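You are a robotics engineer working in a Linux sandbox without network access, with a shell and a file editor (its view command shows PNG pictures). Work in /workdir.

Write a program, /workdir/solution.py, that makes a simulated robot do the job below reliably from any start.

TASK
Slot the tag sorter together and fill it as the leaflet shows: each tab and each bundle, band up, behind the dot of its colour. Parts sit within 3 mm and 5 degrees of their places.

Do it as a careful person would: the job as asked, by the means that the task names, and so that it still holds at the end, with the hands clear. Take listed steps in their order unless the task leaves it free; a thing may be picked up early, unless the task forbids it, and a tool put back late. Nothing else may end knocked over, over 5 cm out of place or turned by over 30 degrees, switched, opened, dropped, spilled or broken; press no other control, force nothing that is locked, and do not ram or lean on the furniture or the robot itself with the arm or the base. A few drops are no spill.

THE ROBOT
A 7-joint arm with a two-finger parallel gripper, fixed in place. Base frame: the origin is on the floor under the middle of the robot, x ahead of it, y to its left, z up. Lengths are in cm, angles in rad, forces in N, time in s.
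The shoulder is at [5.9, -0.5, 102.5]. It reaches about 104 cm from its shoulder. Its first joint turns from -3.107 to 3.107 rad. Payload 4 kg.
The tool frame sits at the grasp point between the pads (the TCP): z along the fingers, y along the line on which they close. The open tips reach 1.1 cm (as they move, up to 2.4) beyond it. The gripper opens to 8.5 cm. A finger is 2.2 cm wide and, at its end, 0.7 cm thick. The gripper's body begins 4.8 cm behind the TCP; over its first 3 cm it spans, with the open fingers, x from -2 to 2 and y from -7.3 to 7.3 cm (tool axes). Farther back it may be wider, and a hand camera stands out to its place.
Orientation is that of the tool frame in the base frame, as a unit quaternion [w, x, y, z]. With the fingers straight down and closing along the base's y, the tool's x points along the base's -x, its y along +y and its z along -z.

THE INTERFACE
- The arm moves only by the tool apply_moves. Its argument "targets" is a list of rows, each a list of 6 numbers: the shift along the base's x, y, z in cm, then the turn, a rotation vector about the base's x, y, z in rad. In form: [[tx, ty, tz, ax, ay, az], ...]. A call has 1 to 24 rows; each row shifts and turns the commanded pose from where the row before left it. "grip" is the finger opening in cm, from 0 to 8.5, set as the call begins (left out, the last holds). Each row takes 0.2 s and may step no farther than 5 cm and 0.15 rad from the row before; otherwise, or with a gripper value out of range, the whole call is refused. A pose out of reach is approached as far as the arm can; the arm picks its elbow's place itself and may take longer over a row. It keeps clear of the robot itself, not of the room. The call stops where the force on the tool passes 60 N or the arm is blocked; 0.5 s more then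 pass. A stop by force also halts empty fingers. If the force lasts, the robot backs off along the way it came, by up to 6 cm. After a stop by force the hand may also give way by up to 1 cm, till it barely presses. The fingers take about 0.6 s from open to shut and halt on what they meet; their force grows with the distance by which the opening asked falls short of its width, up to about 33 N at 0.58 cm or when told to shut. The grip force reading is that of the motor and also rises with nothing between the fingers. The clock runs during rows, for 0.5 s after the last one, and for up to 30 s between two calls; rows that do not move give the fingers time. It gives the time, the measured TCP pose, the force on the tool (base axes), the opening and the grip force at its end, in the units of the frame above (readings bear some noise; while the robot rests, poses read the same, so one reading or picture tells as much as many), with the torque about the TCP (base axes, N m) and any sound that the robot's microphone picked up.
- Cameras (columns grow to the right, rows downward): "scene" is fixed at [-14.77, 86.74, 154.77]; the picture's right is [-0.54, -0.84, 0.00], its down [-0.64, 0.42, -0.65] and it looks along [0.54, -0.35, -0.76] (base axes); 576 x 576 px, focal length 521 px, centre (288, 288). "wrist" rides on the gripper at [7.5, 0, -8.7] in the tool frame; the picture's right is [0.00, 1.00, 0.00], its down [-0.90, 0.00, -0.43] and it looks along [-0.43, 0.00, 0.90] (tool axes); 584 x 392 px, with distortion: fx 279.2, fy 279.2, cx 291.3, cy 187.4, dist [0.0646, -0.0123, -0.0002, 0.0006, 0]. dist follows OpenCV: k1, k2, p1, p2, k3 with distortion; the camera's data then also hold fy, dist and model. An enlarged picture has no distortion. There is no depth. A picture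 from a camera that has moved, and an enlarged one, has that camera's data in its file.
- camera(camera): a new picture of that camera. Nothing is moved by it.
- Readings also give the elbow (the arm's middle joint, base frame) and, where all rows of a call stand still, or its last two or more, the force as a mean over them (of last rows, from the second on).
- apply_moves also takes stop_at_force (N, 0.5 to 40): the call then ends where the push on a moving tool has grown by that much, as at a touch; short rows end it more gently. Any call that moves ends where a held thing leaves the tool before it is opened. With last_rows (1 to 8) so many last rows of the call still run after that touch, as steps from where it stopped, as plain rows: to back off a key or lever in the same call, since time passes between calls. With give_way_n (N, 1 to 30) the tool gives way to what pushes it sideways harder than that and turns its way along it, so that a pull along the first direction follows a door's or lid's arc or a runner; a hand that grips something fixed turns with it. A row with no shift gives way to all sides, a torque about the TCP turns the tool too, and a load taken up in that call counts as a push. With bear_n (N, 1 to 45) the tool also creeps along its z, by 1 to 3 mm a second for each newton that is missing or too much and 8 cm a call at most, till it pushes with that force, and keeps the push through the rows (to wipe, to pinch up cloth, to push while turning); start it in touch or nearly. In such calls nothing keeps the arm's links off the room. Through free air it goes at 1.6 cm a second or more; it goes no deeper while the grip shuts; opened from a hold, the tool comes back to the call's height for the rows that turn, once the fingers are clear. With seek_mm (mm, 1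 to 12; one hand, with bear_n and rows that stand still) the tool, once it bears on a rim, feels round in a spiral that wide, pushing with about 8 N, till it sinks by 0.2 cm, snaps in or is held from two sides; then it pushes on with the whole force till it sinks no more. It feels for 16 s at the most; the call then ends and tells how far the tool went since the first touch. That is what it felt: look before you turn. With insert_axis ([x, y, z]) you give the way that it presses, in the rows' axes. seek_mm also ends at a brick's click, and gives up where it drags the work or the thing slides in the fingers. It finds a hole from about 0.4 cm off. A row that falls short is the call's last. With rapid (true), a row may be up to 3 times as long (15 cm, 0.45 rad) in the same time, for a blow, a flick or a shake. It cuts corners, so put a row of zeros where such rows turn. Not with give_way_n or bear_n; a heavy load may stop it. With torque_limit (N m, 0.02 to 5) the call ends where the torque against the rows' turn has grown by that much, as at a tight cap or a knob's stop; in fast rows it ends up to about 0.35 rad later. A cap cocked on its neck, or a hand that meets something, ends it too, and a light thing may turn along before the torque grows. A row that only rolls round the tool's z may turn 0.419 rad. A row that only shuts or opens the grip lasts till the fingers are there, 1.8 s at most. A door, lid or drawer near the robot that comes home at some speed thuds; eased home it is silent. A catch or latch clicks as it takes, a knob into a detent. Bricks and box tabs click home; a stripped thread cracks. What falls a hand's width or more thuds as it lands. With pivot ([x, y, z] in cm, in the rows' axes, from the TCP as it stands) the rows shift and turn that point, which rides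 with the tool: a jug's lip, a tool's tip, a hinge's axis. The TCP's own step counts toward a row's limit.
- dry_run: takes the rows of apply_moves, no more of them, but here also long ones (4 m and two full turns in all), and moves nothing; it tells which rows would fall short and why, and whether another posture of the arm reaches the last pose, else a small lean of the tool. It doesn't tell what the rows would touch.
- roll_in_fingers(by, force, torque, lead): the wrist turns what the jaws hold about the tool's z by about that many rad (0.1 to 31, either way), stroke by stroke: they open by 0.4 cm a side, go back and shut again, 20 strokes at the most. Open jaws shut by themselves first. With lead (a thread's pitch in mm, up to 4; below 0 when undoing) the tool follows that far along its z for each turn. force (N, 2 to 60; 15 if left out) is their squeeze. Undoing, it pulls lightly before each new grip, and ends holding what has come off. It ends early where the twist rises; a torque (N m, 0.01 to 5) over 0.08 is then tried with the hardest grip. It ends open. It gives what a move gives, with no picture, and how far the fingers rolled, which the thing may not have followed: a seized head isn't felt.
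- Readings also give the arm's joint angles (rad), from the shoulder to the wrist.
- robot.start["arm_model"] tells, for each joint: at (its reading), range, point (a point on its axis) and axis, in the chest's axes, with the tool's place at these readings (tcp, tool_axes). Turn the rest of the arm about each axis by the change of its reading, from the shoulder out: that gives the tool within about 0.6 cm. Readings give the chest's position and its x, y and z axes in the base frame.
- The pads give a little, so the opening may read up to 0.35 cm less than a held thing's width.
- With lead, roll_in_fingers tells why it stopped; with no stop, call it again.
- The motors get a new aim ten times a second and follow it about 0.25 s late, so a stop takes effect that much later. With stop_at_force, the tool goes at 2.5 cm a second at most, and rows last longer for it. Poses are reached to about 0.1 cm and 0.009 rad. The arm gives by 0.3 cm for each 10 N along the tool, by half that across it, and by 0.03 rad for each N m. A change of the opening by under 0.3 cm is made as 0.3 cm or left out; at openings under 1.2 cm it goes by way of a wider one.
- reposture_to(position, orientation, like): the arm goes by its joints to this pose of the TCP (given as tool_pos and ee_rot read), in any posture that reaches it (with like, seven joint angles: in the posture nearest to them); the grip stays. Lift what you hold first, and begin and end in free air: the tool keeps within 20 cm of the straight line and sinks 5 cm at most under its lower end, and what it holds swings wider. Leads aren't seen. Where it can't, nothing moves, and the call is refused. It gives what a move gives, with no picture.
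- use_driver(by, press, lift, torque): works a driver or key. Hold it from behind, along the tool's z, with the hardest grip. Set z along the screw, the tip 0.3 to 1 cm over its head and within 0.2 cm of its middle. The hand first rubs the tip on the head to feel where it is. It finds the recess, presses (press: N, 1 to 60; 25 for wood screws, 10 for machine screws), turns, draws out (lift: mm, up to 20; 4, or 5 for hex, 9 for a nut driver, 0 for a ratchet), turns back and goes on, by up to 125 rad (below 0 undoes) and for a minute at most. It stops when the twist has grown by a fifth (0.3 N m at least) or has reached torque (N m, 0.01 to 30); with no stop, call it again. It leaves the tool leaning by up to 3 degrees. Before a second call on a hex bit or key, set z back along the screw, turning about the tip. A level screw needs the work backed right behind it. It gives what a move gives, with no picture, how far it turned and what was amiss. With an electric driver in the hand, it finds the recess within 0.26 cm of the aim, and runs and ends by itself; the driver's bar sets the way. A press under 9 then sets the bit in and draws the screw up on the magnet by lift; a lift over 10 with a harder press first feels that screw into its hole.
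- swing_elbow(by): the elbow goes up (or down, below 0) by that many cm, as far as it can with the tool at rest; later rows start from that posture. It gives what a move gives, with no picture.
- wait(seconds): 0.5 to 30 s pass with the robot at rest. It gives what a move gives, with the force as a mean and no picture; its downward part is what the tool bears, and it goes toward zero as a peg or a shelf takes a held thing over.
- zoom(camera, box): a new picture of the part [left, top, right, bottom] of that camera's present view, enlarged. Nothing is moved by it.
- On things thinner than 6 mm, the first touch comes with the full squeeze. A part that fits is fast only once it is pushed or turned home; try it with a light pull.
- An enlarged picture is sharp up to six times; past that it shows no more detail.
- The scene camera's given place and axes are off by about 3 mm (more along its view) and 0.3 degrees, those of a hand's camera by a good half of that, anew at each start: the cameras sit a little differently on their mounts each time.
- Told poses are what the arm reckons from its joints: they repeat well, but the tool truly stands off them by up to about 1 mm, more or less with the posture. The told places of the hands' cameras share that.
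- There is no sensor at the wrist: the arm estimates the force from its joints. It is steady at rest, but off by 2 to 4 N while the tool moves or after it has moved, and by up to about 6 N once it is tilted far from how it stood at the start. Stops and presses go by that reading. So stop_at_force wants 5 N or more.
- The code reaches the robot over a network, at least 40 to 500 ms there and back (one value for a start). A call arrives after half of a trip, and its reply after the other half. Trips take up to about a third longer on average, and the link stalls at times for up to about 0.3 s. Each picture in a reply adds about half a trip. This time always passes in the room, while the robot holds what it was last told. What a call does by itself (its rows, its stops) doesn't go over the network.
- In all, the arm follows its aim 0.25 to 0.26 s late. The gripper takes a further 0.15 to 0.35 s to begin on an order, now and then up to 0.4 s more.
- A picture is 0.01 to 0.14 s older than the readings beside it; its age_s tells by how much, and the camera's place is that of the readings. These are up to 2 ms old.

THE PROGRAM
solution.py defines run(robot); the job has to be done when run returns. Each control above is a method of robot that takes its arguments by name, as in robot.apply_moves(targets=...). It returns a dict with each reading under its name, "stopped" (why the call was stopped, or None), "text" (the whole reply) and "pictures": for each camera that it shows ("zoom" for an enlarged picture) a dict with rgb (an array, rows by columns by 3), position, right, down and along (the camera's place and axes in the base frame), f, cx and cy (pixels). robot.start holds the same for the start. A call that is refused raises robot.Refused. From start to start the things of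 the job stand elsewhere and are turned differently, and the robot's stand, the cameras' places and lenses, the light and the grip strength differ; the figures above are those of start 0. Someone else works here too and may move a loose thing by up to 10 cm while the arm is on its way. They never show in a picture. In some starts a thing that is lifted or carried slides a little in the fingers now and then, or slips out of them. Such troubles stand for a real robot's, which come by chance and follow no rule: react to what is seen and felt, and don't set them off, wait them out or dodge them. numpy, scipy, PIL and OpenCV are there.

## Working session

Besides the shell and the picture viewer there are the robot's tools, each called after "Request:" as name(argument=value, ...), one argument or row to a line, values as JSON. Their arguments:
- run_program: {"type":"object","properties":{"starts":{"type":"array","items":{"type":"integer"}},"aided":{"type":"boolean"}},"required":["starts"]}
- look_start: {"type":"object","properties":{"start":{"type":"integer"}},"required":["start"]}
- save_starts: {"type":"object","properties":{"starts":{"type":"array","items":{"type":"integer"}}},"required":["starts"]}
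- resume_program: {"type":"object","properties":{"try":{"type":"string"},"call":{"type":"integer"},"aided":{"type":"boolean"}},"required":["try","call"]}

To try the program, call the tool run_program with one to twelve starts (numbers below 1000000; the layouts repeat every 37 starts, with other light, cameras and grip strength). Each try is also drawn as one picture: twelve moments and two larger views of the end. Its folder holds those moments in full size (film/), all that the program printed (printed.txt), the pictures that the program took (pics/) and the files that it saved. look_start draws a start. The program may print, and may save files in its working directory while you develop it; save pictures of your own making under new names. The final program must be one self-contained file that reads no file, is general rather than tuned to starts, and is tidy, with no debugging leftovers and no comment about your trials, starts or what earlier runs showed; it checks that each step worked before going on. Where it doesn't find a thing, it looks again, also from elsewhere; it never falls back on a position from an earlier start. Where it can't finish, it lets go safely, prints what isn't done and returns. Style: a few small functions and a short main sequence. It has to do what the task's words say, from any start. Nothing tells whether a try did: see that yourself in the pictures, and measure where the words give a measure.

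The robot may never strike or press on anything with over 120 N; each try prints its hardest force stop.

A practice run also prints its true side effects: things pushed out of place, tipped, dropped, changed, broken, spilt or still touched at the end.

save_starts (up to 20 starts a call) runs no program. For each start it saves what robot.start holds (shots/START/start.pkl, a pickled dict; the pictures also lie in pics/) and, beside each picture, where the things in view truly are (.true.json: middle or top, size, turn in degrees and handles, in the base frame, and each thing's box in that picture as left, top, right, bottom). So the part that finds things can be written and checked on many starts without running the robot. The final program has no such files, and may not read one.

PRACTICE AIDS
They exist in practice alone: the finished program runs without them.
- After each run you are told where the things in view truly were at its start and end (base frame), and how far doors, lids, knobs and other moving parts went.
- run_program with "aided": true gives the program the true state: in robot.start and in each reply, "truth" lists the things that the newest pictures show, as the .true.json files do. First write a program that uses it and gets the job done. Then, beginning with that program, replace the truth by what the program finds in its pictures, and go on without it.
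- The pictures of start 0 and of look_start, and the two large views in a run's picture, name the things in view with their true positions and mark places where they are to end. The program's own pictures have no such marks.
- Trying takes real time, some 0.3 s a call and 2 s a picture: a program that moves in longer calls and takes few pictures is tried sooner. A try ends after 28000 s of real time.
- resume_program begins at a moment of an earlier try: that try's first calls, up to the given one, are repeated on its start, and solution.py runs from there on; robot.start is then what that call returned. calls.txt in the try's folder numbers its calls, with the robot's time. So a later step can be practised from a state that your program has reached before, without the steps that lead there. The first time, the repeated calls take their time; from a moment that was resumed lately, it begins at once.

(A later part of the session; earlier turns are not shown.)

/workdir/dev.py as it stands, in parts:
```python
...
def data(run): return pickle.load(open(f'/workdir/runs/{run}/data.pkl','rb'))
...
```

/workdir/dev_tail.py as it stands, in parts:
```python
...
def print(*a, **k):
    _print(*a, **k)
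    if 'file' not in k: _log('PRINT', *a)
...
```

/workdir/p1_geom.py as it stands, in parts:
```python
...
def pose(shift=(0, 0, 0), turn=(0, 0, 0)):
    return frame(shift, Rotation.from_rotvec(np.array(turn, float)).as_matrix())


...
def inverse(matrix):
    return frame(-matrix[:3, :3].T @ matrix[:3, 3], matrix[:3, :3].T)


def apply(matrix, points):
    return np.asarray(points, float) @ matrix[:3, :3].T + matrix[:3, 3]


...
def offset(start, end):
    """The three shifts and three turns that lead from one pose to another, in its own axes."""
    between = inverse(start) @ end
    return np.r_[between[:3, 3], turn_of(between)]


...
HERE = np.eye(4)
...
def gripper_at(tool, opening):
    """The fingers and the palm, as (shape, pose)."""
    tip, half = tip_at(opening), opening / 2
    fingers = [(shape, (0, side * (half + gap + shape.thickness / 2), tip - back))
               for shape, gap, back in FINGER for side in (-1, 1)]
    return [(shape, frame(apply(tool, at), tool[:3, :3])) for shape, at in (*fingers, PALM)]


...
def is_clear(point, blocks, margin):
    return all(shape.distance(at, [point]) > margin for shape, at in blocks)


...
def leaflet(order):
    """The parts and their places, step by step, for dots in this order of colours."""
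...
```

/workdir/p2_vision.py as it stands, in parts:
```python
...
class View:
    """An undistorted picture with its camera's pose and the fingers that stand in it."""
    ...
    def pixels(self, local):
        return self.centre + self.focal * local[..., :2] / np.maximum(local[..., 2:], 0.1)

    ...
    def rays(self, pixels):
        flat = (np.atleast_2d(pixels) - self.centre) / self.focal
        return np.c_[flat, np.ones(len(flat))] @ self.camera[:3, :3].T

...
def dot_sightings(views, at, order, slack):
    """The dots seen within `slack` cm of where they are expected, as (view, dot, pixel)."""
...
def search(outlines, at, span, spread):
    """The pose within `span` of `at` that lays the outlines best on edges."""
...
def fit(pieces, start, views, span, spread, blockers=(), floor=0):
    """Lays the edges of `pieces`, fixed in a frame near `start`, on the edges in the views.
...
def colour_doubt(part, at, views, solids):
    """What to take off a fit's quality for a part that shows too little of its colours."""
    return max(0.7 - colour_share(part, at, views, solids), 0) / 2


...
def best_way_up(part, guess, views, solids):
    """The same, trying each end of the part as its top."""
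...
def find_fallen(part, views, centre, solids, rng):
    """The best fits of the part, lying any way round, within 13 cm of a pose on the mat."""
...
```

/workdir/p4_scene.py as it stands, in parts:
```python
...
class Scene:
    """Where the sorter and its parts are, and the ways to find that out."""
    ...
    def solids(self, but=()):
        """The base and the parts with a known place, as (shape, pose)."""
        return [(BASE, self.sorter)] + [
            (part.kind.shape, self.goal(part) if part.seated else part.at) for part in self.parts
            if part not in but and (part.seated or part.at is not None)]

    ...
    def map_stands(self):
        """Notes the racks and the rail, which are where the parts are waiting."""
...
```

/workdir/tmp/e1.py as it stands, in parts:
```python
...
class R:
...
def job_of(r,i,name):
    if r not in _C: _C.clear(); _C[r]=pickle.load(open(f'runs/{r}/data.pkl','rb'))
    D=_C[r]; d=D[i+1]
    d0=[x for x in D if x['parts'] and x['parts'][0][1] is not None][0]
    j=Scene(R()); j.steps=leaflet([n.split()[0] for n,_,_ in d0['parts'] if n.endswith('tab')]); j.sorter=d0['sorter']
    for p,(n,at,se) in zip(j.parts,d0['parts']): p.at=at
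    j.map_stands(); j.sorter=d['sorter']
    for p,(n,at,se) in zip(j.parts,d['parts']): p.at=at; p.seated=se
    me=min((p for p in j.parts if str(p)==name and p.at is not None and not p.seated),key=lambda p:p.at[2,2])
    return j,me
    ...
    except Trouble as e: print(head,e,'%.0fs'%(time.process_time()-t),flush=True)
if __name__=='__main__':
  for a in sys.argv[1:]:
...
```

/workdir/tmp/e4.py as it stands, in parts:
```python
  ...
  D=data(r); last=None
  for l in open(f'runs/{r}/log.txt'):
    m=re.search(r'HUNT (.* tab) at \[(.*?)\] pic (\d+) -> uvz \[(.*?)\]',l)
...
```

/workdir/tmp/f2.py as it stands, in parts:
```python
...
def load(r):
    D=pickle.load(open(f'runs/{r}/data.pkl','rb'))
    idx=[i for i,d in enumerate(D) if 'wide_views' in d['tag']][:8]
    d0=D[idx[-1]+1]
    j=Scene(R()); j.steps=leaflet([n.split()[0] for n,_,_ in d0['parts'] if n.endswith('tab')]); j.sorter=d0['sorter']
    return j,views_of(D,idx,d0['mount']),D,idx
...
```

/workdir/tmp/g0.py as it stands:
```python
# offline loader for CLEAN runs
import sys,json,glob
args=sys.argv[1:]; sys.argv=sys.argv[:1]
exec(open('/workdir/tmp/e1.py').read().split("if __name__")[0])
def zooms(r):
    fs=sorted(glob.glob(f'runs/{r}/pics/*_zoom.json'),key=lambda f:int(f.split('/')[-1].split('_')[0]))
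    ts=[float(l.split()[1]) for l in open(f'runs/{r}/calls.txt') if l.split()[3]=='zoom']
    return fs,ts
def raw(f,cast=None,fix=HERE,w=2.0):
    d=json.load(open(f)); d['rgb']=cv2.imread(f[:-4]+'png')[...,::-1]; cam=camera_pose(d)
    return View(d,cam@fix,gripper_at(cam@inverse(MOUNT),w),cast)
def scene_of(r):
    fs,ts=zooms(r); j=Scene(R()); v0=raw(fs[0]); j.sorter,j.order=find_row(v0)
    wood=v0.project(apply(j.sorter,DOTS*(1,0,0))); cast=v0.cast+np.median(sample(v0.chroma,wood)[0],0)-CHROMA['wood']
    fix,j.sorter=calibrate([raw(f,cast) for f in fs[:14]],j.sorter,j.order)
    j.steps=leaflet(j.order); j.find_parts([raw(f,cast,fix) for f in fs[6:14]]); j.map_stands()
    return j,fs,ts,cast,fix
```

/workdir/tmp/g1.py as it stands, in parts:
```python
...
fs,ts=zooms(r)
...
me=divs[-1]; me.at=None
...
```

View /workdir/tmp/g1.png

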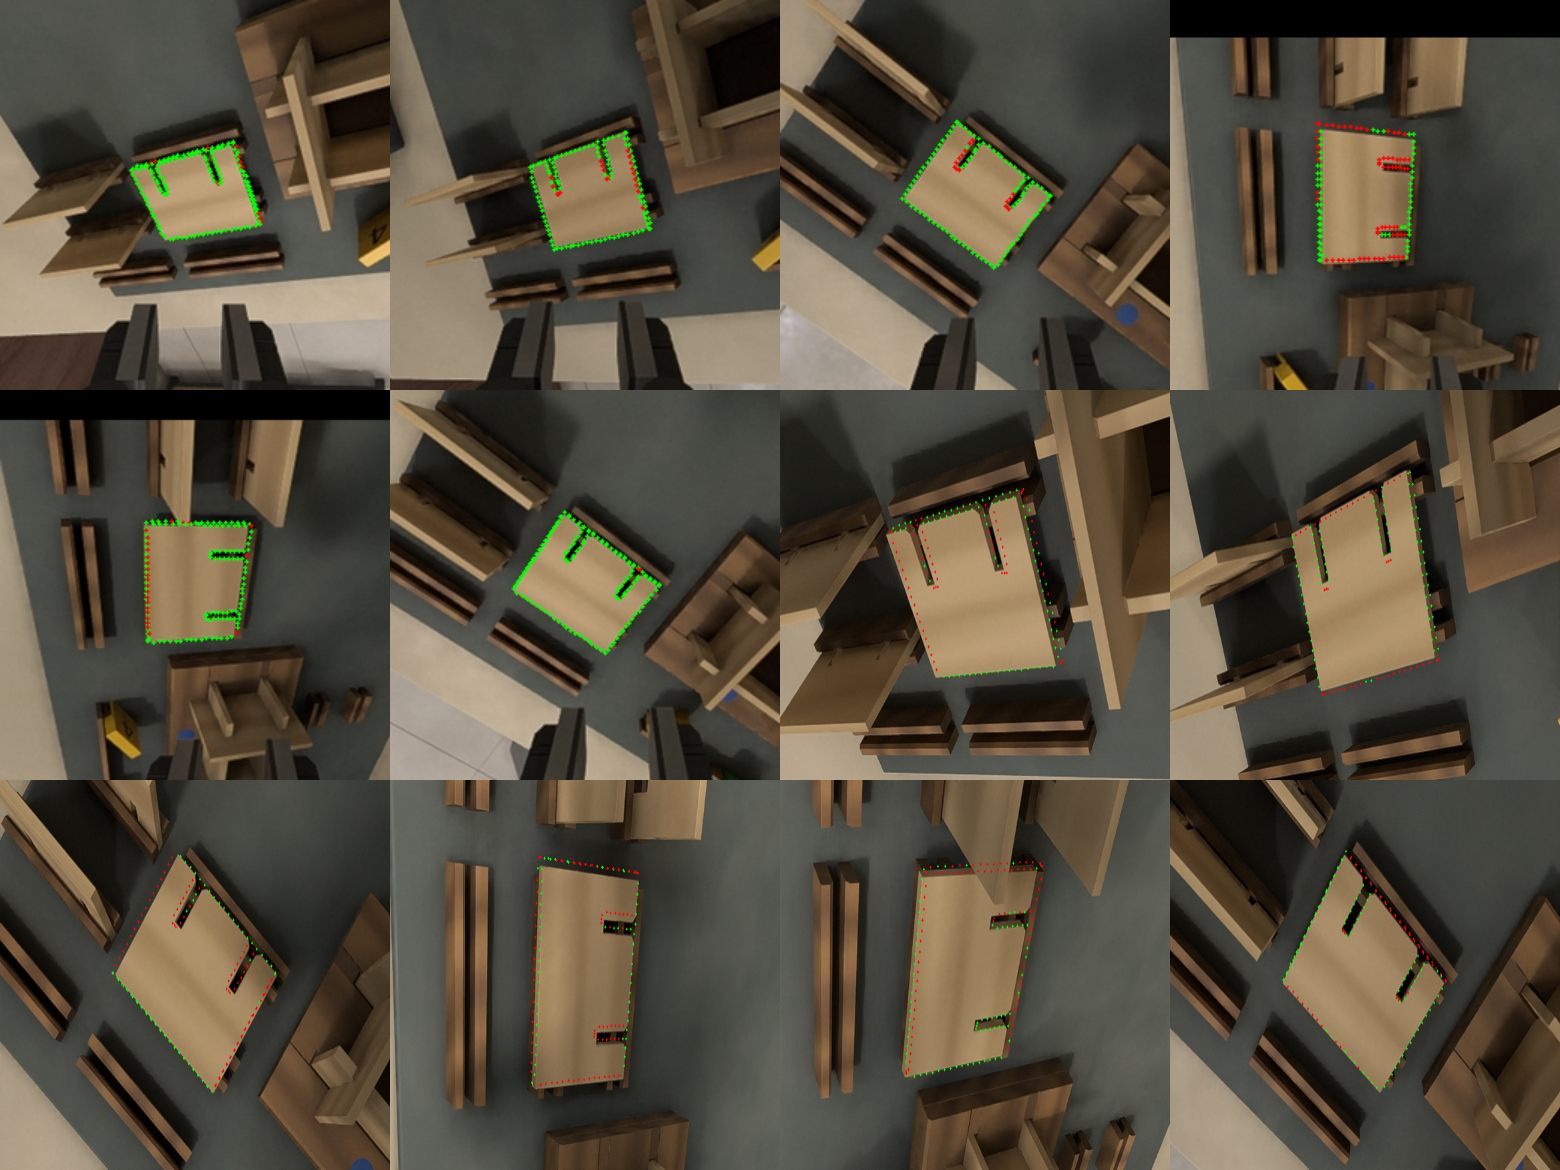

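```bash
cd /workdir && cat >> tmp/g1.py <<'EOF'
print('fix',offset(HERE,fix)*[1,1,1,100,100,100])
for k,v in enumerate(views2):
    a3,q3=fit([(me.kind.shape,HERE)],a2,[v],(0.5,0,0.5,0,0,0),(1,1e-3,1,1e-4,1e-4,1e-4),solids)
    print(k,'%.2f'%q3,(a3-a2)[:3,3],'cam',v.camera[:3,3],v.camera[:3,2], 'age',json.load(open(fs[86+k])).get('age_s'),'f %.0f'%v.focal)
vs=[raw(f,cast) for f in fs[:14]]
sg=dot_sightings(vs,sorter,order,1.5)
print(len(sg))
for view,dot,px in sg:
    local=apply(inverse(view.camera@fix)@sorter,dot)
    print(vs.index(view),dot[0],(view.pixels(local)-px)*local[2]/view.focal,end=' | ')
EOF
python3 tmp/g1.py; cat p3_arm.py | sed -n 1,193p
```

```text
['wall', 'wall', 'divider', 'divider', 'divider', 'divider', 'divider', 'divider', 'blue tab', 'yellow tab', 'red tab', 'green tab', 'purple tab', 'blue bundle', 'yellow bundle', 'red bundle', 'green bundle', 'purple bundle']
stage1 0.87 [-24.98  -3.28   1.43] [-0.    1.   -0.01] colour 0.9974025974025974
stage1 0.86 [-24.98  -3.29   1.43] [-0. -1.  0.] colour 0.9974025974025974
stage1 0.85 [-24.95  -3.29   1.47] [0.02 1.   0.  ] colour 0.9974025974025974
stage2 0.61 [-25.01  -3.31   1.45] [-0.  1.  0.] colour 0.9986996098829649 marks 0.597252727027216
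stage2 0.52 [-25.01  -3.31   1.46] [ 0.  1. -0.] colour 0.9986996098829649 marks 0.20599180956384497
fix [ 0.    0.17 -0.21  0.56  0.18 -0.3 ]
0 0.97 [-0.09  0.07  0.  ] cam [30.53 68.12 98.76] [-0.7  -0.05 -0.71] age 0.03 f 286
1 0.98 [ 0.14 -0.01 -0.  ] cam [24.22 58.68 99.07] [-0.5   0.28 -0.82] age 0.019 f 286
2 0.95 [ 0.09 -0.05 -0.  ] cam [ 16.18  68.23 102.79] [-0.03 -0.19 -0.98] age 0.032 f 286
3 0.96 [ 0.21 -0.1  -0.  ] cam [ 5.71 61.19 99.01] [ 0.56  0.14 -0.82] age 0.022 f 286
4 0.89 [-0.12 -0.09  0.  ] cam [ 2.25 72.03 98.72] [ 0.66 -0.24 -0.71] age 0.028 f 286
5 0.96 [-0.02 -0.05  0.  ] cam [ 17.13  74.94 102.27] [-0.06 -0.43 -0.9 ] age 0.024 f 286
6 0.91 [-0.16  0.15  0.  ] cam [32.48 65.64 95.96] [-0.82 -0.03 -0.57] age 0.039 f 844
7 0.93 [ 0.08  0.08 -0.  ] cam [24.74 57.47 98.46] [-0.59  0.26 -0.77] age 0.025 f 800
8 0.92 [ 0.09 -0.09 -0.  ] cam [ 13.64  63.32 102.81] [-0.01 -0.06 -1.  ] age 0.042 f 711
9 0.88 [ 0.2  -0.13 -0.  ] cam [ 1.45 59.95 98.45] [ 0.64  0.13 -0.76] age 0.022 f 776
10 0.75 [-0.21 -0.3   0.  ] cam [-4.25 69.6  95.91] [ 0.8  -0.21 -0.57] age 0.038 f 835
11 0.86 [-0.06 -0.05  0.  ] cam [ 14.79  74.41 102.65] [-0.04 -0.46 -0.89] age 0.034 f 710
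44
0 -13.2 [-0.12 -0.03] | 0 -6.6 [-0.08 -0.04] | 0 0.0 [-0.07 -0.04] | 0 6.6 [-0.03 -0.01] | 0 13.2 [-0.02 -0.05] | 1 -6.6 [-0.03 -0.05] | 1 0.0 [-0.02 -0.08] | 1 6.6 [-0.   -0.11] | 2 -6.6 [0.02 0.07] | 2 0.0 [0.03 0.01] | 3 -13.2 [0.08 0.01] | 3 -6.6 [0.05 0.01] | 3 0.0 [0.05 0.01] | 3 6.6 [0.07 0.02] | 3 13.2 [0.1  0.03] | 4 0.0 [ 0.01 -0.15] | 4 6.6 [ 0.02 -0.07] | 5 -6.6 [0.01 0.07] | 5 0.0 [0.02 0.08] | 5 6.6 [0.   0.12] | 6 -13.2 [-0.03  0.  ] | 6 -6.6 [-0.01 -0.  ] | 7 -13.2 [-0.04 -0.05] | 7 -6.6 [ 0.   -0.06] | 7 0.0 [ 0.02 -0.04] | 7 6.6 [ 0.05 -0.04] | 7 13.2 [ 0.08 -0.05] | 8 -13.2 [-0.03  0.07] | 8 -6.6 [-0.03  0.05] | 8 0.0 [-0.02  0.05] | 8 6.6 [-0.02  0.06] | 8 13.2 [-0.01  0.05] | 9 13.2 [0.07 0.16] | 10 6.6 [ 0.04 -0.03] | 10 13.2 [ 0.02 -0.01] | 11 -13.2 [ 0.03 -0.06] | 11 -6.6 [ 0.01 -0.04] | 11 0.0 [-0.01 -0.05] | 11 6.6 [-0.01  0.02] | 11 13.2 [0.01 0.04] | 12 -13.2 [-0.06  0.01] | 12 -6.6 [-0.06  0.04] | 12 13.2 [0.02 0.09] | 13 0.0 [-0.04  0.1 ] | 
# ----------------------------------------------------------------- the arm

def rows_of(path):
    return np.array([[*(b - a)[:3, 3], *turn_of(b @ inverse(a))]
                     for a, b in zip(path, path[1:])]).tolist()


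class Arm:
    """Moves the tool to poses and takes pictures with the hand camera."""

    def __init__(self, robot):
        self.robot, self.reading = robot, robot.start
        self.aim = self.tool        # the commanded pose, which the rows start from
        self.shoulder = np.add(robot.start["chest position"], robot.start["arm_model"]["point"][1])
        self.lens = robot.start["pictures"]["wrist"]
        self.mount, self.cast = MOUNT, None
        # The held shape, its pose in the tool's frame and its width between the pads.
        self.load, self.hold, self.width = None, None, 0

    @property
    def tool(self):
        axes = Rotation.from_quat(np.roll(self.reading["ee_rot"], -1)).as_matrix()
        return frame(self.reading["tool_pos"], axes)

    @property
    def lowest(self):
        """The held part's foot, or else the fingertips, in the tool's frame."""
        return apply(self.hold, self.load.foot) if self.load else TIP * UP

    def azimuth(self, point):
        return np.arctan2(*(point - self.shoulder)[1::-1])

    def outward(self):
        return unit((self.aim[:3, 3] - self.shoulder) * (1, 1, 0))

    def neutral(self, point):
        """The tool at that point, straight down, with the wrist untwisted."""
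        return pose(point, self.azimuth(point) * UP) @ DOWNWARD

    def twist(self, tool):
        return np.linalg.norm(offset(self.neutral(tool[:3, 3]), tool)[3:])

    def heading(self, tool):
        """The tool's yaw, counted on from where the arm points."""
        azimuth = self.azimuth(tool[:3, 3])
        return azimuth + wrap(yaw_of(tool) - azimuth)

    def stretch(self, tool):
        return np.linalg.norm(apply(tool, -WRIST * UP) - self.shoulder)

    def excess(self, point):
        """How far that point is beyond the easy reach of the upright hand."""
        return max(self.stretch(self.neutral(point)) - EASY_REACH, 0)

    def leaned(self, tool, limit=EASY_REACH, about=None):
        """The pose, leaned towards the robot as far as it takes to reach it."""
        about = apply(tool, self.lowest) if about is None else about
        axis = unit(np.cross(about - self.shoulder, UP))
        for _ in range(240):
            if self.stretch(tool) <= limit:
                return tool
            tool = turned_about(tool, about, 0.004 * axis)
        raise Trouble("out of reach")

    def path_to(self, goal, step=3.3):
        """Poses from the aim to `goal` that take the lowest point along a straight line."""
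        start, end = apply(self.aim, self.lowest), apply(goal, self.lowest)
        turn = turn_of(goal @ inverse(self.aim))
        if turn[2] * (self.heading(goal) - self.heading(self.aim)) < -4:
            turn -= 2 * np.pi * unit(turn)      # the short way round would overwind the wrist
        count = int(max(np.linalg.norm(end - start) / step, np.linalg.norm(turn) / 0.12)) + 1
        path = [pose(share * (end - start)) @ turned_about(self.aim, start, share * turn)
                for share in np.arange(1, count + 1) / count]
        return [self.aim] + [self.leaned(tool, REACH) for tool in path]

    def run_rows(self, path, **options):
        """Sends the path. Tells whether the tool went all the way."""
        for first in range(0, len(path) - 1, 24):
            rows = rows_of(path[first:first + 25])
            self.reading = self.robot.apply_moves(targets=rows, **options)
            if self.reading["stopped"] or "out of reach" in self.reading["text"]:
                self.aim = self.tool
                return False
        error = offset(path[-1], self.tool)
        if np.linalg.norm(error[:3]) < 0.25 and np.linalg.norm(error[3:]) < 0.015:
            self.aim = path[-1] @ pose(error[:3] / 4, error[3:] / 4)
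        else:       # pressing on something, the tool stays behind its aim
            self.aim = path[-1] if "stop_at_force" in options else self.tool
        return True

    def reaches(self, path):
        """Could the tool go along this path?"""
        reply = self.robot.dry_run(targets=rows_of([self.aim, *path]))
        return "would fall short" not in reply["text"]

    def check_hold(self):
        if self.load and self.reading["grip_width"] < self.width - 0.25:
            self.load = None
            raise Trouble("it slipped out of the fingers")

    def move(self, goal, step=3.3, **options):
        """Goes to `goal` through free air."""
        for _ in range(3):
            arrived = self.run_rows(self.path_to(goal, step), **options)
            self.check_hold()
            if arrived:
                return
            stopped = self.reading["stopped"]
            if stopped and "robot's body" in stopped:
                self.feel(self.leaned(pose(6 * self.outward() + UP) @ self.aim), 10)
            elif stopped and "left the tool" not in stopped:
                raise Trouble(f"the arm was stopped: {stopped}")
        raise Trouble("the arm does not get there")

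    def rise(self, height):
        """Lifts the lowest point of the hand, or of what it holds, straight up to `height`."""
        missing = height - apply(self.aim, self.lowest)[2]
        if missing > 0.3:
            self.move(self.leaned(raised(self.aim, missing)))

    def untwist(self):
        """Turns the wrist to the middle of its range, out where the arm is clear of the body."""
        missing = OUTSTRETCHED - (self.aim[:3, 3] - self.shoulder) @ self.outward()
        self.move(self.leaned(pose(max(missing, 0) * self.outward()) @ self.aim), grip=TAB.opening)
        twist = self.reading["joint angles"][6]
        for _ in range(2):
            self.move(turned_about(self.aim, self.aim[:3, 3], -twist / 2 * UP))

    def unwind(self, work):
        """If the empty arm has wound itself up, takes it to its plain posture high over `work`."""
        _, _, roll, _, _, bend, _ = self.reading["joint angles"]
        if self.load or (bend > -0.1 and abs(roll) < 1.7):
            return
        azimuth, height = self.azimuth(work), work[2] + 30
        post = pose((*self.shoulder[:2], height), azimuth * UP)
        goal = self.neutral(apply(post, (OUTSTRETCHED, 0, 0)))
        self.run_rows(self.path_to(raised(self.aim, max(height - self.aim[2, 3], 0))))
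        with suppress(self.robot.Refused):
            self.reading = self.robot.reposture_to(
                position=goal[:3, 3].tolist(), like=[azimuth, 0.5, 0, 1.5, 0, 1.2, 0],
                orientation=np.roll(Rotation.from_matrix(goal[:3, :3]).as_quat(), 1).tolist())
        self.aim = self.tool

    def follow(self, path, force):
        """Goes slowly along `path`. Tells whether it touched something on the way."""
        arrived = self.run_rows([self.aim, *path], stop_at_force=force)
        self.check_hold()
        if arrived and np.linalg.norm(offset(self.aim, self.tool)[:3]) > 0.25:
            self.move(self.tool)
            return True
        return not arrived

    def feel(self, goal, force, step=0.45):
        return self.follow(self.path_to(goal, step)[1:], force)

    def trim(self, goal):
        """Takes out what the last move to `goal` has missed it by."""
        for _ in range(2):
            error = offset(self.tool, goal)
            if np.abs(error[:2]).max() < 0.06 and np.abs(error[3:]).max() < 0.005:
                return
            self.aim = self.tool
            self.move(goal)

    def grip(self, opening):
        self.reading = self.robot.apply_moves(targets=[[0.0] * 6], grip=opening)

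    def look(self, points=None):
        """A view of the hand camera, enlarged round `points` if there are any."""
        self.reading = self.robot.wait(seconds=0.5)
        size = np.array(self.lens["rgb"].shape[1::-1], float)
        middle, half = size / 2, size / 2
        if points is not None:
            local = apply(inverse(self.tool @ self.mount), points)
            centre = self.lens["cx"], self.lens["cy"]
            pixels = centre + self.lens["f"] * local[:, :2] / local[:, 2:]
            low, high = np.clip([pixels.min(0) - 30, pixels.max(0) + 30], 0, size)
            half = half * max(1 / 3, *((high - low) / size))
            middle = np.clip((low + high) / 2, half, size - half)
        reply = self.robot.zoom(camera="wrist", box=np.r_[middle - half, middle + half].tolist())
        fingers = gripper_at(self.tool, self.reading["grip_width"])
        return View(reply["pictures"]["zoom"], self.tool @ self.mount, fingers, self.cast)

    def viewpoint(self, target, yaw, distance, tilt=(0, 0, 0), floor=0):
        """A tool pose over `floor` that shows `target`, turned by `tilt` from upright."""
        upright = pose(turn=yaw * UP) @ DOWNWARD
        for back in np.arange(distance, distance + 30):
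            tool = pose(target - apply(upright @ self.mount, back * CLEAR_RAY)) @ upright
            tool = self.leaned(turned_about(tool, target, tilt), about=target)
            if min(apply(tool, self.lowest)[2], bottom(hand_at(tool, 0)) + 0.5) >= floor:
                break
        return tool
```

```bash
cd /workdir && cat dev_tail.py; cat dev_drop.py; ls runs | awk -F_ '{print $1}' | sort | uniq -c | tr '\n' ' '; grep -l "hunt" runs/*/log.txt | wc -l
```

```text
# ======================= DEV LOGGING (not in the final program)
import pickle, functools, traceback, time as _t
np.set_printoptions(precision=2, suppress=True, linewidth=200)
_LOG = open('log.txt', 'w'); _D = []; _J = [None]; _stack = []; _Z = [None]
def _log(*a):
    print('%6.1f' % _J[0].arm.reading['time_s'] if _J[0] else '', ' ' * len(_stack), *a, file=_LOG, flush=True)
def _d6(a, b):
    o = offset(a, b); return np.r_[o[:3], np.degrees(o[3:])]
def _wrap(cls, name, after=None, before=False):
    f = getattr(cls, name) if cls else globals()[name]
    @functools.wraps(f)
    def g(self, *a, **k):
        if before: _log(name.upper(), *[x for x in a if isinstance(x, Part)])
        _stack.append(name)
        try: r = f(self, *a, **k)
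        finally: _stack.pop()
        if after: after(self, r, *a, **k)
        return r
    if cls: setattr(cls, name, g)
    else: globals()[name] = g
class _Proxy:
    def __init__(s, r): s._r = r
    def __getattr__(s, n): return getattr(s._r, n)
    def zoom(s, **k): _Z[0] = s._r.zoom(**k); return _Z[0]
    def reposture_to(s, **k):
        q = _J[0].arm.reading['joint angles']
        try: r = s._r.reposture_to(**k)
        except Exception as e: _log('UNWIND refused', q, e); raise
        _log('UNWIND', q, r['joint angles'], r['stopped']); return r
_init = Scene.__init__
def _i(self, robot): _init(self, _Proxy(robot)); _J[0] = self
Scene.__init__ = _i
def _look(self, v, *a):
    r = self.reading; p = dict(_Z[0]['pictures']['zoom']); p['rgb'] = cv2.imencode('.png', np.asarray(p['rgb']))[1]; j = _J[0]
    _D.append(dict(tag='/'.join(_stack), pic=p, tool=self.tool, mount=self.mount, cast=v.cast, width=r['grip_width'], truth=_Z[0].get('truth'), t=r['time_s'],
                   q=r['joint angles'], elbow=r['elbow'], hold=self.hold if self.load else None, sorter=j.sorter, parts=[(str(q), q.at, q.seated) for q in j.parts]))
_wrap(Arm, 'look', _look)
_fit = fit
def fit(pieces, start, views, span, spread, *a, **k):
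    at, q = _fit(pieces, start, views, span, spread, *a, **k)
    if 'candidates' not in _stack and 'hunt' not in _stack: _log('fit', _stack[-1], 'pic', len(_D) - 1, _d6(start, at), 'q %.2f' % q)
    return at, q
def _rows(self, ok, path, **o):
    r = self.reading
    if not ok or np.abs(offset(path[-1], self.tool)[:3]).max() > .2:
        t = [l for l in r['text'].split('\n') if 'reach' in l]
        _log('rows', _stack[-2:], str(r['stopped'])[:40], t[0][:90] if t else '', 'left', _d6(self.tool, path[-1])[:3], 'F', r['force'], 'w', r['grip_width'], *(['q', r['joint angles'], 'elbow', r['elbow'], 'tcp', r['tool_pos'], str(r['stopped'])[15:90]] if r['stopped'] and 'force' not in r['stopped'] else []))
_wrap(Arm, 'run_rows', _rows)
_wrap(Arm, 'trim', lambda s, r, goal: _log('trim', _d6(goal, s.tool)))
def _truth(self):
    T = self.reading.get('truth')
    if not T or not self.load: return ''
    at = self.tool @ self.hold; c = apply(at, self.load.middle)
    x = min((x for x in T if 'centre' in x), key=lambda x: np.linalg.norm(x['centre'] - c))
    return ('truth', x['name'], (x['centre'] - c) @ at[:3, :3], x.get('tilt'))
_wrap(None, 'push_home', lambda arm, ok, seat, **k: _log('push', ok, _d6(seat, arm.tool @ arm.hold), *_truth(arm)))
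_wrap(None, 'see_hold', lambda arm, r, *a: _log('hold', *_truth(arm)) if _truth(arm) else None)
_wrap(None, 'take', lambda s, r, p, *a: _log('took', 'w', s.arm.reading['grip_width'], 'pitch %.0f' % np.degrees(np.arcsin(s.arm.hold[0, 2])), 'roll %.1f' % np.degrees(np.arcsin(s.arm.tool[2, 1])), *_truth(s.arm)))
_wrap(Scene, 'survey', lambda s, r: _log('mount', _d6(MOUNT, s.arm.mount), 'sorter', s.sorter[:3, 3], '%.2f' % np.degrees(yaw_of(s.sorter)), s.order, 'cast', s.arm.cast))
_wrap(Scene, 'find_parts', lambda s, r, v: _log('found', *['%s(%.1f,%.1f,%.1f)' % (str(p)[:3], *offset(s.sorter, p.at)[:3]) if p.at is not None else 'NO ' + str(p) for p in s.parts if not p.seated]))
_wrap(Scene, 'confirm', lambda s, r, p, v: None if p.seated else _log('NOT SEATED', p, None if p.at is None else _d6(s.goal(p), p.at)))
def _where(s, p, at): return '' if at is None else 'uvz %s up %s' % (offset(s.mat, at @ pose(p.kind.shape.middle))[:3], at[2, :3])
_Q = [[], []]
_wrap(Scene, 'hunt', lambda s, r, p, pt: _log('HUNT', p, 'at', apply(inverse(s.mat), pt)[:2], 'pic', len(_D) - 1, '->', _where(s, p, r), 'wide', _Q[0], 'last', np.array(_Q[1][-(4 if p.kind is TAB else 2):])))
_ff = find_fallen; _ms = marks_share
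def find_fallen(*a):
    r = _ff(*a); _Q[0] = np.array([q for q, _ in r[:3]]); return r
def marks_share(*a):
    r = _ms(*a); _Q[1].append(r); return r
def _pr(s, r, p):
    if r is None: return _log('REGRASP none')
    at, g, spot = r; t = at @ inverse(g.hold); d = spot @ inverse(g.hold)
    _log('REGRASP w %.1f open %.1f skew %.1f tilt %.0f->%.0f twist %.1f->%.1f' % (g.width, g.opening, np.linalg.norm(offset(at, p.at)[3:]), np.degrees(np.arccos(-t[2, 2])), np.degrees(np.arccos(-d[2, 2])), s.arm.twist(t), s.arm.twist(d)), 'area %.2f' % [a for a, h, _ in pinches(p.kind.shape) if h is g.hold][0], 'to', _where(s, p, spot))
_wrap(None, 'plan_regrasp', _pr)
_wrap(None, 'plan_grasp', lambda s, r, p: _log('NARROW', r[1].opening) if r and r[1].opening != p.kind.opening else None)
_wrap(Arm, 'reaches', lambda s, r, p: None if r else _log('dry no'))
_wrap(None, 'stand_up', before=True); _wrap(None, 'free')
_wrap(None, 'push_aside', lambda s, r, p, a, b: _log('DRAG', p, 'tilt %.0f' % np.degrees(np.arccos(-a[2, 2] * .99999)), 'to', _where(s, p, p.at)))
_g = Arm.grip
def _grip(s, o):
    _g(s, o)
    if o == 0 and 'stand_up' in _stack: _log('GRIP', s.reading['grip_width'])
Arm.grip = _grip
_lg = let_go
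def let_go(arm, part, o):
    if 'stand_up' in _stack: _log('RELEASE', *_truth(arm), 'F', arm.reading['force'])
    _lg(arm, part, o)
for _n in ('regain', 'inspect_all', 'wide_views', 'find_sorter'): _wrap(Scene, _n, before=True)
for _n in ('install', 'recover'): _wrap(None, _n, before=True)
for _n in ('measure', 'track', 'candidates', 'inspect'): _wrap(Scene, _n)
for _n in ('carry', 'line_up', 'let_go', 'fit_in'): _wrap(None, _n)
for _n in ('move', 'feel'): _wrap(Arm, _n)
_print = print
def print(*a, **k):
    _print(*a, **k)
    if 'file' not in k: _log('PRINT', *a)
_run = run
def run(robot):
    t = _t.process_time()
    try: _run(robot)
    except Exception: _log(traceback.format_exc()); raise
    finally:
        _log('cpu %.0f s, %d pictures' % (_t.process_time() - t, len(_D))); pickle.dump(_D, open('data.pkl', 'wb'))

# ======================= DEV: injected drops
_P = dict(wall=0.0, divider=0.25, tab=0.4, bundle=0.3)
_rng = [None]; _dropped = set(); _carry = carry
def carry(self, part, goal):
    arm = self.arm
    if _rng[0] is None: _rng[0] = np.random.default_rng(int(abs(self.sorter[0, 3] * 1e6)) % 100000)
    rng = _rng[0]
    if part in _dropped or _stack[-1] != 'fit_in' or rng.random() > _P[part.kind.name]: return _carry(self, part, goal)
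    _dropped.add(part); moves = []; move = Arm.move; aim = arm.aim
    def fake(s, g, **k): moves.extend(s.path_to(g, 0.5)[1:]); s.aim = g
    Arm.move = fake; _carry(self, part, goal); Arm.move = move; arm.aim = aim
    up = sum(np.linalg.norm((m - aim)[:2, 3]) < 0.3 for m in moves)
    n = min(int(rng.uniform(0.6 * up, up + 24)), len(moves) - 1)
    if n > up: arm.move(moves[up])
    t = moves[n]; t = arm.leaned(turned_about(t, apply(t, arm.lowest), (*rng.normal(0, 0.08, 2), 0)), REACH)
    arm.move(t); _log('DROP', part, 'at', offset(self.sorter, arm.tool @ arm.hold)[:3])
    arm.grip(part.kind.shape.thickness + 1.2); arm.run_rows(arm.path_to(moves[min(n + 8, len(moves) - 1)], 3.3), grip=0); arm.grip(0)
    arm.check_hold()
PATIENCE = 3000
      1 002       1 004       1 005       1 006       1 007       1 008       8 009       2 010       2 011       2 012       1 013       1 014       4 015      10 016       6 017       1 018       2 019       6 020       6 021       6 022       1 023       6 024       3 025       3 026      12 027      12 028       6 029       1 030       1 031       1 032       1 033       1 034      12 035      12 036 19
```

```bash
cd /workdir && nproc && cat > tmp/g2.py <<'EOF'
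import sys,glob,re
args=sys.argv[1:]; sys.argv=sys.argv[:1]
exec(open('/workdir/tmp/e1.py').read().split("if __name__")[0])
from multiprocessing import Pool
def view_of(d):
    p=dict(d['pic']); p['rgb']=cv2.imdecode(p['rgb'],1)
    return View(p,d['tool']@d['mount'],gripper_at(d['tool'],d['width']),d['cast'])
def viewwise(part,at,views,solids):
    span=np.repeat([0.2,0],3); spread=np.repeat([0.15,1e-4],3)
    return np.median([fit([(part.kind.shape,HERE)],at,[v],span,spread,solids)[1] for v in views])
def work(r):
    out=[]
    try: D=pickle.load(open(f'runs/{r}/data.pkl','rb'))
    except Exception: return out
    for l in open(f'runs/{r}/log.txt'):
        m=re.search(r'HUNT (.*) at \[(.*?)\] pic (\d+) -> (.*?) ?wide',l)
        if not m: continue
        name,i=m[1],int(m[3]); pt=np.array(m[2].split(),float)
        if D[i]['pic']['f']<330 and not m[4]: continue
        if i<12: continue
        try:
            d=D[i]; d0=[x for x in D if x['parts'] and x['parts'][0][1] is not None][0]
            j=Scene(R()); j.steps=leaflet([n.split()[0] for n,_,_ in d0['parts'] if n.endswith('tab')]); j.sorter=d0['sorter']
            for p,(n,at,se) in zip(j.parts,d0['parts']): p.at=at
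            j.map_stands(); j.sorter=d['sorter']
            for p,(n,at,se) in zip(j.parts,d['parts']): p.at=at; p.seated=se
            vs=[view_of(x) for x in D[i-11:i+1]]
            aim=vs[-1].camera[:3,3]+vs[-1].rays(vs[-1].size/2)[0]*25
            c=[p for p in j.parts if str(p)==name and not p.seated] or [p for p in j.parts if str(p)==name]
            # the hunted one: whose place changes afterwards
            nxt=D[min(i+1,len(D)-1)]['parts']
            ch=[p for p,(n,at,se) in zip(j.parts,nxt) if p in c and (p.at is None or at is None or np.abs(at-p.at).max()>.01)]
            me=(ch or c)[0]; solids=j.solids([me])
            for q,at in find_fallen(me,vs[:6],j.mat@pose((*pt,0)),solids,j.rng):
                if q>(0.7 if me.colour else 0.79) and is_clear(apply(at,me.kind.shape.corners).mean(0),solids,.15):
                    q2,a2=best_way_up(me,at,vs,solids)
                    out.append('%s:%d %-14s was %s q1 %.2f q2 %.2f vw %.2f vw6 %.2f doubt %.2f at %s'%(r,i,name,'FOUND' if m[4].strip() else 'none ',q,q2,viewwise(me,a2,vs,solids),viewwise(me,a2,vs[6:],solids),colour_doubt(me,a2,vs,solids),offset(j.mat,a2@pose(me.kind.shape.middle))[:3])); break
            else: out.append('%s:%d %s no stage 2 now (was %s)'%(r,i,name,m[4][:30]))
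        except Exception as e: out.append('%s:%d err %r'%(r,i,e))
    return out
if __name__=='__main__':
    rs=[f.split('/')[1] for f in sorted(glob.glob('runs/*/log.txt')) if 'HUNT' in open(f).read() and int(f.split('/')[1][:3])>=20]
    print(len(rs),flush=True)
    with Pool(int(args[0])) as P:
        for o in P.imap(work,rs):
            for l in o: print(l,flush=True)
EOF
OMP_NUM_THREADS=1 OPENBLAS_NUM_THREADS=1 timeout 560 python3 tmp/g2.py 4 > tmp/g2.out 2>&1; wc -l tmp/g2.out; grep -c FOUND tmp/g2.out; grep -v FOUND tmp/g2.out | head -50
```

```text
2
1 tmp/g2.out
0
33
```

```bash
cd /workdir && pkill -f tmp/g2.py; sed -i 's/^if __name__==.__main__.:/if False:/' tmp/g2.py && cat >> tmp/g2.py <<'EOF'
cv2.setNumThreads(1)
rs=[f.split('/')[1] for f in sorted(glob.glob('runs/*/log.txt')) if 'HUNT' in open(f).read() and int(f.split('/')[1][:3])>=20]
for r in rs[::-1][int(args[0])::2]:
    t=time.time()
    for l in work(r): print(l,flush=True)
    print('#',r,'%.0fs'%(time.time()-t),flush=True)
EOF
export OMP_NUM_THREADS=1 OPENBLAS_NUM_THREADS=1; (timeout 2400 python3 tmp/g2.py 0 > tmp/g2a.out 2>&1 &) ; (timeout 2400 python3 tmp/g2.py 1 > tmp/g2b.out 2>&1 &); sleep 420; cat tmp/g2a.out tmp/g2b.out; free -g
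```

```text
035_start77:65 divider        was FOUND q1 0.91 q2 0.83 vw 0.89 vw6 0.89 doubt 0.00 at [-33.5   -5.06   2.78]
035_start77:109 divider        was FOUND q1 0.88 q2 0.90 vw 0.90 vw6 0.92 doubt 0.00 at [-24.81  -5.07   2.79]
035_start77:162 yellow bundle  was FOUND q1 0.92 q2 0.89 vw 0.91 vw6 0.90 doubt 0.00 at [24.55  1.35  4.54]
035_start77:174 yellow bundle  was FOUND q1 0.93 q2 0.89 vw 0.91 vw6 0.91 doubt 0.00 at [24.55  1.34  4.55]
# 035_start77 85s
029_start66:68 blue tab       was FOUND q1 0.88 q2 0.85 vw 0.89 vw6 0.89 doubt 0.01 at [ 4.72 -7.56  1.6 ]
029_start66:84 blue tab       was FOUND q1 0.92 q2 0.89 vw 0.91 vw6 0.91 doubt 0.01 at [ 4.74 -7.55  1.56]
029_start66:114 green bundle   was FOUND q1 0.97 q2 0.85 vw 0.95 vw6 0.87 doubt 0.00 at [25.2  -3.85  4.53]
029_start66:126 green bundle   was FOUND q1 0.97 q2 0.84 vw 0.94 vw6 0.89 doubt 0.00 at [25.21 -3.87  4.5 ]
# 029_start66 90s
027_start55:56 divider        was FOUND q1 0.93 q2 0.82 vw 0.94 vw6 0.92 doubt 0.00 at [-33.27  -0.68   2.86]
027_start55:68 divider        was FOUND q1 0.95 q2 0.84 vw 0.94 vw6 0.91 doubt 0.00 at [-33.27  -0.68   2.87]
027_start55:80 divider        was FOUND q1 0.93 q2 0.93 vw 0.96 vw6 0.97 doubt 0.00 at [-27.94  -0.51   4.04]
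027_start55:92 divider        was FOUND q1 0.95 q2 0.77 vw 0.96 vw6 0.97 doubt 0.00 at [-27.96  -0.5    4.07]
# 027_start55 75s
035_start74:87 green bundle   was FOUND q1 0.97 q2 0.85 vw 0.96 vw6 0.88 doubt 0.00 at [25.31 -3.91  4.53]
035_start74:99 green bundle   was FOUND q1 0.96 q2 0.83 vw 0.97 vw6 0.89 doubt 0.00 at [25.32 -3.93  4.52]
# 035_start74 44s
027_start56:79 purple bundle  was FOUND q1 0.97 q2 0.84 vw 0.96 vw6 0.86 doubt 0.00 at [25.57 -9.59  4.52]
027_start56:91 purple bundle  was FOUND q1 0.96 q2 0.85 vw 0.96 vw6 0.91 doubt 0.00 at [25.58 -9.59  4.5 ]
027_start56:111 red bundle     was FOUND q1 0.76 q2 0.86 vw 0.90 vw6 0.86 doubt 0.01 at [32.81 -6.28  3.9 ]
027_start56:127 red bundle     was FOUND q1 0.95 q2 0.88 vw 0.90 vw6 0.86 doubt 0.00 at [32.81 -6.25  3.87]
027_start56:139 red bundle     was FOUND q1 0.98 q2 0.85 vw 0.93 vw6 0.87 doubt 0.00 at [32.84 -6.26  3.9 ]
027_start56:151 red bundle     was FOUND q1 0.95 q2 0.86 vw 0.89 vw6 0.86 doubt 0.00 at [32.81 -6.26  3.88]
027_start56:163 red bundle     was FOUND q1 0.98 q2 0.83 vw 0.96 vw6 0.85 doubt 0.00 at [32.81 -6.25  3.86]
027_start56:177 blue bundle    was FOUND q1 0.96 q2 0.82 vw 0.95 vw6 0.89 doubt 0.00 at [33.79 -3.43  4.61]
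027_start56:191 red bundle     was FOUND q1 0.97 q2 0.87 vw 0.95 vw6 0.88 doubt 0.00 at [32.82 -4.96  2.61]
027_start56:239 red bundle     was FOUND q1 0.99 q2 0.79 vw 0.93 vw6 0.87 doubt 0.00 at [-34.48   6.88   0.98]
027_start56:251 red bundle     was FOUND q1 0.98 q2 0.88 vw 0.93 vw6 0.87 doubt 0.00 at [-34.49   6.86   0.97]
027_start56:263 red bundle     was FOUND q1 0.99 q2 0.81 vw 0.95 vw6 0.87 doubt 0.00 at [-35.42  12.96   0.99]
027_start56:275 red bundle     was FOUND q1 0.98 q2 0.90 vw 0.93 vw6 0.87 doubt 0.00 at [-33.52  -9.41   2.2 ]
027_start56:287 red bundle     was FOUND q1 0.98 q2 0.83 vw 0.94 vw6 0.90 doubt 0.00 at [-18.04  11.04   4.51]
# 027_start56 270s
027_start51:35 divider        was FOUND q1 0.90 q2 0.89 vw 0.93 vw6 0.93 doubt 0.00 at [-24.81  -9.51   2.74]
027_start51:47 divider        was FOUND q1 0.92 q2 0.89 vw 0.92 vw6 0.91 doubt 0.00 at [-24.82  -9.5    2.71]
# 027_start51 37s
               total        used        free      shared  buff/cache   available
Mem:               3           1           2           0           0           2
Swap:              0           0           0
```

```bash
cd /workdir && sleep 570; cat tmp/g2a.out tmp/g2b.out | grep -v '^#' | awk '{print}' | grep -v 'FOUND' ; cat tmp/g2a.out tmp/g2b.out | grep -c FOUND; cat tmp/g2a.out tmp/g2b.out | grep FOUND | awk '{for(i=1;i<=NF;i++) if($i=="vw") v=$(i+1); if (v<0.86) print}'
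```

```text
80
```

```bash
cd /workdir && sleep 575; cat tmp/g2a.out tmp/g2b.out | grep -v '^#' | grep -v 'FOUND' ; cat tmp/g2a.out tmp/g2b.out | grep -c FOUND; cat tmp/g2a.out tmp/g2b.out | grep FOUND | awk '{for(i=1;i<=NF;i++) if($i=="vw") v=$(i+1); if (v<0.86) print}'; grep -h '^#' tmp/g2a.out tmp/g2b.out | tr '\n' ' '; grep -H "HUNT.*->  wide" runs/0[23]*/log.txt | cut -c1-150 | head -40
```

```text
022_start31:227 divider        was none  q1 0.94 q2 0.66 vw 0.94 vw6 0.91 doubt 0.00 at [-23.3   -1.35   1.4 ]
150
022_start31:69 divider        was FOUND q1 0.82 q2 0.76 vw 0.81 vw6 0.76 doubt 0.00 at [-23.09  -2.39   2.37]
022_start31:93 divider        was FOUND q1 0.89 q2 0.81 vw 0.83 vw6 0.78 doubt 0.00 at [-23.16  -2.42   2.42]
022_start31:105 divider        was FOUND q1 0.89 q2 0.76 vw 0.81 vw6 0.78 doubt 0.00 at [-23.13  -2.39   2.39]
022_start31:117 divider        was FOUND q1 0.90 q2 0.73 vw 0.82 vw6 0.77 doubt 0.00 at [-23.15  -2.41   2.43]
022_start31:191 divider        was FOUND q1 0.93 q2 0.70 vw 0.85 vw6 0.83 doubt 0.00 at [-23.28  -1.4    1.42]
022_start31:303 divider        was FOUND q1 0.93 q2 0.71 vw 0.83 vw6 0.81 doubt 0.00 at [-23.2   -1.41   1.44]
022_start31:339 divider        was FOUND q1 0.94 q2 0.83 vw 0.85 vw6 0.83 doubt 0.00 at [-23.19  -1.44   1.43]
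# 035_start77 85s # 029_start66 90s # 027_start55 75s # 027_start46 337s # 026_start40 80s # 025_start42 0s # 025_start38 0s # 024_start32 44s # 022_start35 293s # 022_start31 529s # 035_start74 44s # 027_start56 270s # 027_start51 37s # 026_start42 142s # 026_start38 143s # 025_start40 0s # 024_start36 69s # 024_start16 116s # 022_start33 356s runs/020_start23/log.txt: 698.1   HUNT blue tab at [ 0.1  -7.05] pic 123 ->  wide [0.76 0.74 0.67] last [0.54 0.7  0.64 0.51]
runs/020_start23/log.txt:1011.4   HUNT blue tab at [-0.31 -7.83] pic 177 ->  wide [0.8  0.78 0.76] last [0.55 0.54 0.55 0.61]
runs/020_start24/log.txt:2226.5   HUNT purple bundle at [-30.   8.] pic 297 ->  wide [0.39 0.37 0.36] last [0.47 0.46]
runs/020_start24/log.txt:2422.1   HUNT blue bundle at [-30.   8.] pic 322 ->  wide [0.36 0.36 0.34] last [0.56 0.46]
runs/020_start25/log.txt:1376.4   HUNT blue bundle at [ 32.42 -10.22] pic 181 ->  wide [0.51 0.48 0.45] last [0.78 0.59]
runs/020_start25/log.txt:1412.8   HUNT blue bundle at [ 36.4  -12.32] pic 189 ->  wide [0.41 0.28 0.25] last [0.78 0.38]
runs/020_start25/log.txt:1488.2   HUNT blue bundle at [36. -7.] pic 211 ->  wide [0.26 0.22 0.1 ] last [0.37 0.81]
runs/020_start25/log.txt:1519.1   HUNT blue bundle at [18. -7.] pic 217 ->  wide [0.55 0.51 0.43] last [0.76 0.67]
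runs/020_start25/log.txt:1546.6   HUNT blue bundle at [36. 11.] pic 223 ->  wide [0.38 0.34 0.26] last [0.5  0.82]
runs/020_start25/log.txt:1576.0   HUNT blue bundle at [18. 11.] pic 229 ->  wide [ 0.65  0.65 -0.35] last [0.4 0.4]
runs/020_start25/log.txt:1596.8   HUNT blue bundle at [ 0. -7.] pic 235 ->  wide [0.6  0.6  0.56] last [0.65 0.62]
runs/020_start25/log.txt:1621.2   HUNT blue bundle at [ 0. 11.] pic 241 ->  wide [0.64 0.59 0.56] last [0.75 0.84]
runs/020_start25/log.txt:1651.8   HUNT blue bundle at [-18.  -7.] pic 247 ->  wide [0.52 0.43 0.41] last [0.61 0.56]
runs/020_start25/log.txt:1689.0   HUNT blue bundle at [-18.  11.] pic 253 ->  wide [0.44 0.42 0.39] last [0.55 0.46]
runs/020_start25/log.txt:1728.0   HUNT blue bundle at [-36.  -7.] pic 259 ->  wide [0.4  0.36 0.34] last [0.5 0.5]
runs/020_start25/log.txt:1764.9   HUNT blue bundle at [-36.  11.] pic 265 ->  wide [0.39 0.38 0.35] last [0.48 0.52]
runs/021_start23/log.txt:1003.5   HUNT divider at [24.01 11.06] pic 152 ->  wide [0.75 0.72 0.69] last [0.55 0.49]
runs/021_start26/log.txt:1591.8   HUNT yellow bundle at [22.92  1.29] pic 195 ->  wide [0.62 0.59 0.51] last [0.5  0.49]
runs/021_start26/log.txt:1655.1   HUNT yellow bundle at [33.76  1.67] pic 203 ->  wide [0.53 0.51 0.5 ] last [0.49 0.4 ]
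runs/021_start26/log.txt:1745.2   HUNT yellow bundle at [22.37  1.56] pic 219 ->  wide [0.58 0.58 0.54] last [0.39 0.5 ]
runs/021_start26/log.txt:1959.5   HUNT purple bundle at [29.96 14.04] pic 241 ->  wide [0.58 0.53 0.51] last [0.49 0.42]
runs/021_start27/log.txt: 179.2   HUNT divider at [-19.79  -3.8 ] pic 29 ->  wide [0.64 0.63 0.59] last [0.58 0.52]
runs/021_start27/log.txt: 618.9   HUNT divider at [-19.87 -15.4 ] pic 97 ->  wide [0.93 0.83 0.79] last [0.64 0.54]
runs/021_start28/log.txt: 970.7   HUNT green bundle at [25.37 -3.95] pic 135 ->  wide [0.68 0.58 0.56] last [0.5  0.58]
runs/021_start29/log.txt:2869.2   HUNT red bundle at [24.21 -6.79] pic 314 ->  wide [0.59 0.59 0.58] last [0.63 0.4 ]
runs/021_start29/log.txt:2959.2   HUNT red bundle at [24.19 -6.76] pic 322 ->  wide [0.65 0.6  0.57] last [0.63 0.32]
runs/021_start29/log.txt:3201.1   HUNT green bundle at [19.7   6.01] pic 344 ->  wide [0.46 0.45 0.44] last [0.32 0.36]
runs/022_start30/log.txt: 309.1   HUNT divider at [-12.03   0.1 ] pic 51 ->  wide [0.82 0.82 0.8 ] last [0.71 0.38]
runs/022_start30/log.txt:1839.2   HUNT divider at [-11.99   0.18] pic 279 ->  wide [0.78 0.78 0.75] last [0.77 0.39]
runs/022_start30/log.txt:2117.0   HUNT divider at [-11.98   1.77] pic 317 ->  wide [0.81 0.8  0.79] last [0.7  0.39]
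runs/022_start30/log.txt:2442.3   HUNT divider at [-11.97   1.77] pic 367 ->  wide [0.81 0.8  0.8 ] last [0.7  0.38]
runs/022_start31/log.txt:1594.1   HUNT divider at [-23.26   1.2 ] pic 227 ->  wide [0.94 0.94 0.93] last [0.73 0.21]
runs/024_start16/log.txt: 639.0   HUNT purple bundle at [25.21 -9.46] pic 97 ->  wide [0.39 0.38 0.37] last [0.53 0.56]
runs/025_start38/log.txt:9105.0   HUNT blue bundle at [ 6.18 -5.96] pic 1172 ->  wide [] last [0.6  0.69]
runs/025_start38/log.txt:9148.8   HUNT blue bundle at [33.79 -3.8 ] pic 1180 ->  wide [] last [0.6  0.69]
runs/025_start38/log.txt:9654.5   HUNT blue bundle at [ 6.18 -5.96] pic 1249 ->  wide [] last [0.75 0.52]
runs/025_start38/log.txt:9698.1   HUNT blue bundle at [33.79 -3.8 ] pic 1257 ->  wide [] last [0.75 0.52]
runs/025_start38/log.txt:9787.8   HUNT blue bundle at [ 6.18 -5.96] pic 1274 ->  wide [] last [0.75 0.52]
runs/025_start38/log.txt:9831.3   HUNT blue bundle at [33.79 -3.8 ] pic 1282 ->  wide [] last [0.75 0.52]
runs/025_start38/log.txt:9916.6   HUNT blue bundle at [ 6.18 -5.96] pic 1299 ->  wide [] last [0.75 0.52]
```

```bash
cd /workdir && pkill -f tmp/g2.py; sed -e 's/^for r in rs\[::-1\].*/for r in args:/' -e 's/        if i<12: continue/        if i<12 or m[4].strip(): continue/' tmp/g2.py > tmp/g3.py; export OMP_NUM_THREADS=1 OPENBLAS_NUM_THREADS=1; (timeout 500 python3 tmp/g3.py 020_start23 021_start27 021_start23 021_start28 > tmp/g3a.out 2>&1 &) ; timeout 500 python3 tmp/g3.py 022_start30 020_start25 021_start29 021_start26; sleep 20; cat tmp/g3a.out
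```

```text
022_start30:51 divider        was none  q1 0.91 q2 0.92 vw 0.94 vw6 0.93 doubt 0.00 at [-12.05   0.11   4.17]
022_start30:317 divider        was none  q1 0.94 q2 0.89 vw 0.95 vw6 0.95 doubt 0.00 at [-11.99   0.08   4.16]
022_start30:367 divider        was none  q1 0.95 q2 0.91 vw 0.96 vw6 0.95 doubt 0.00 at [-12.     0.11   4.17]
# 022_start30 66s
# 020_start25 0s
# 021_start29 0s
# 021_start26 0s
020_start23:177 blue tab       was none  q1 0.75 q2 0.60 vw 0.66 vw6 0.62 doubt 0.02 at [-0.77 -8.73  1.7 ]
# 020_start23 22s
021_start27:97 divider        was none  q1 0.94 q2 0.90 vw 0.93 vw6 0.88 doubt 0.00 at [-19.88 -15.41  -0.24]
# 021_start27 17s
# 021_start23 0s
# 021_start28 0s
```

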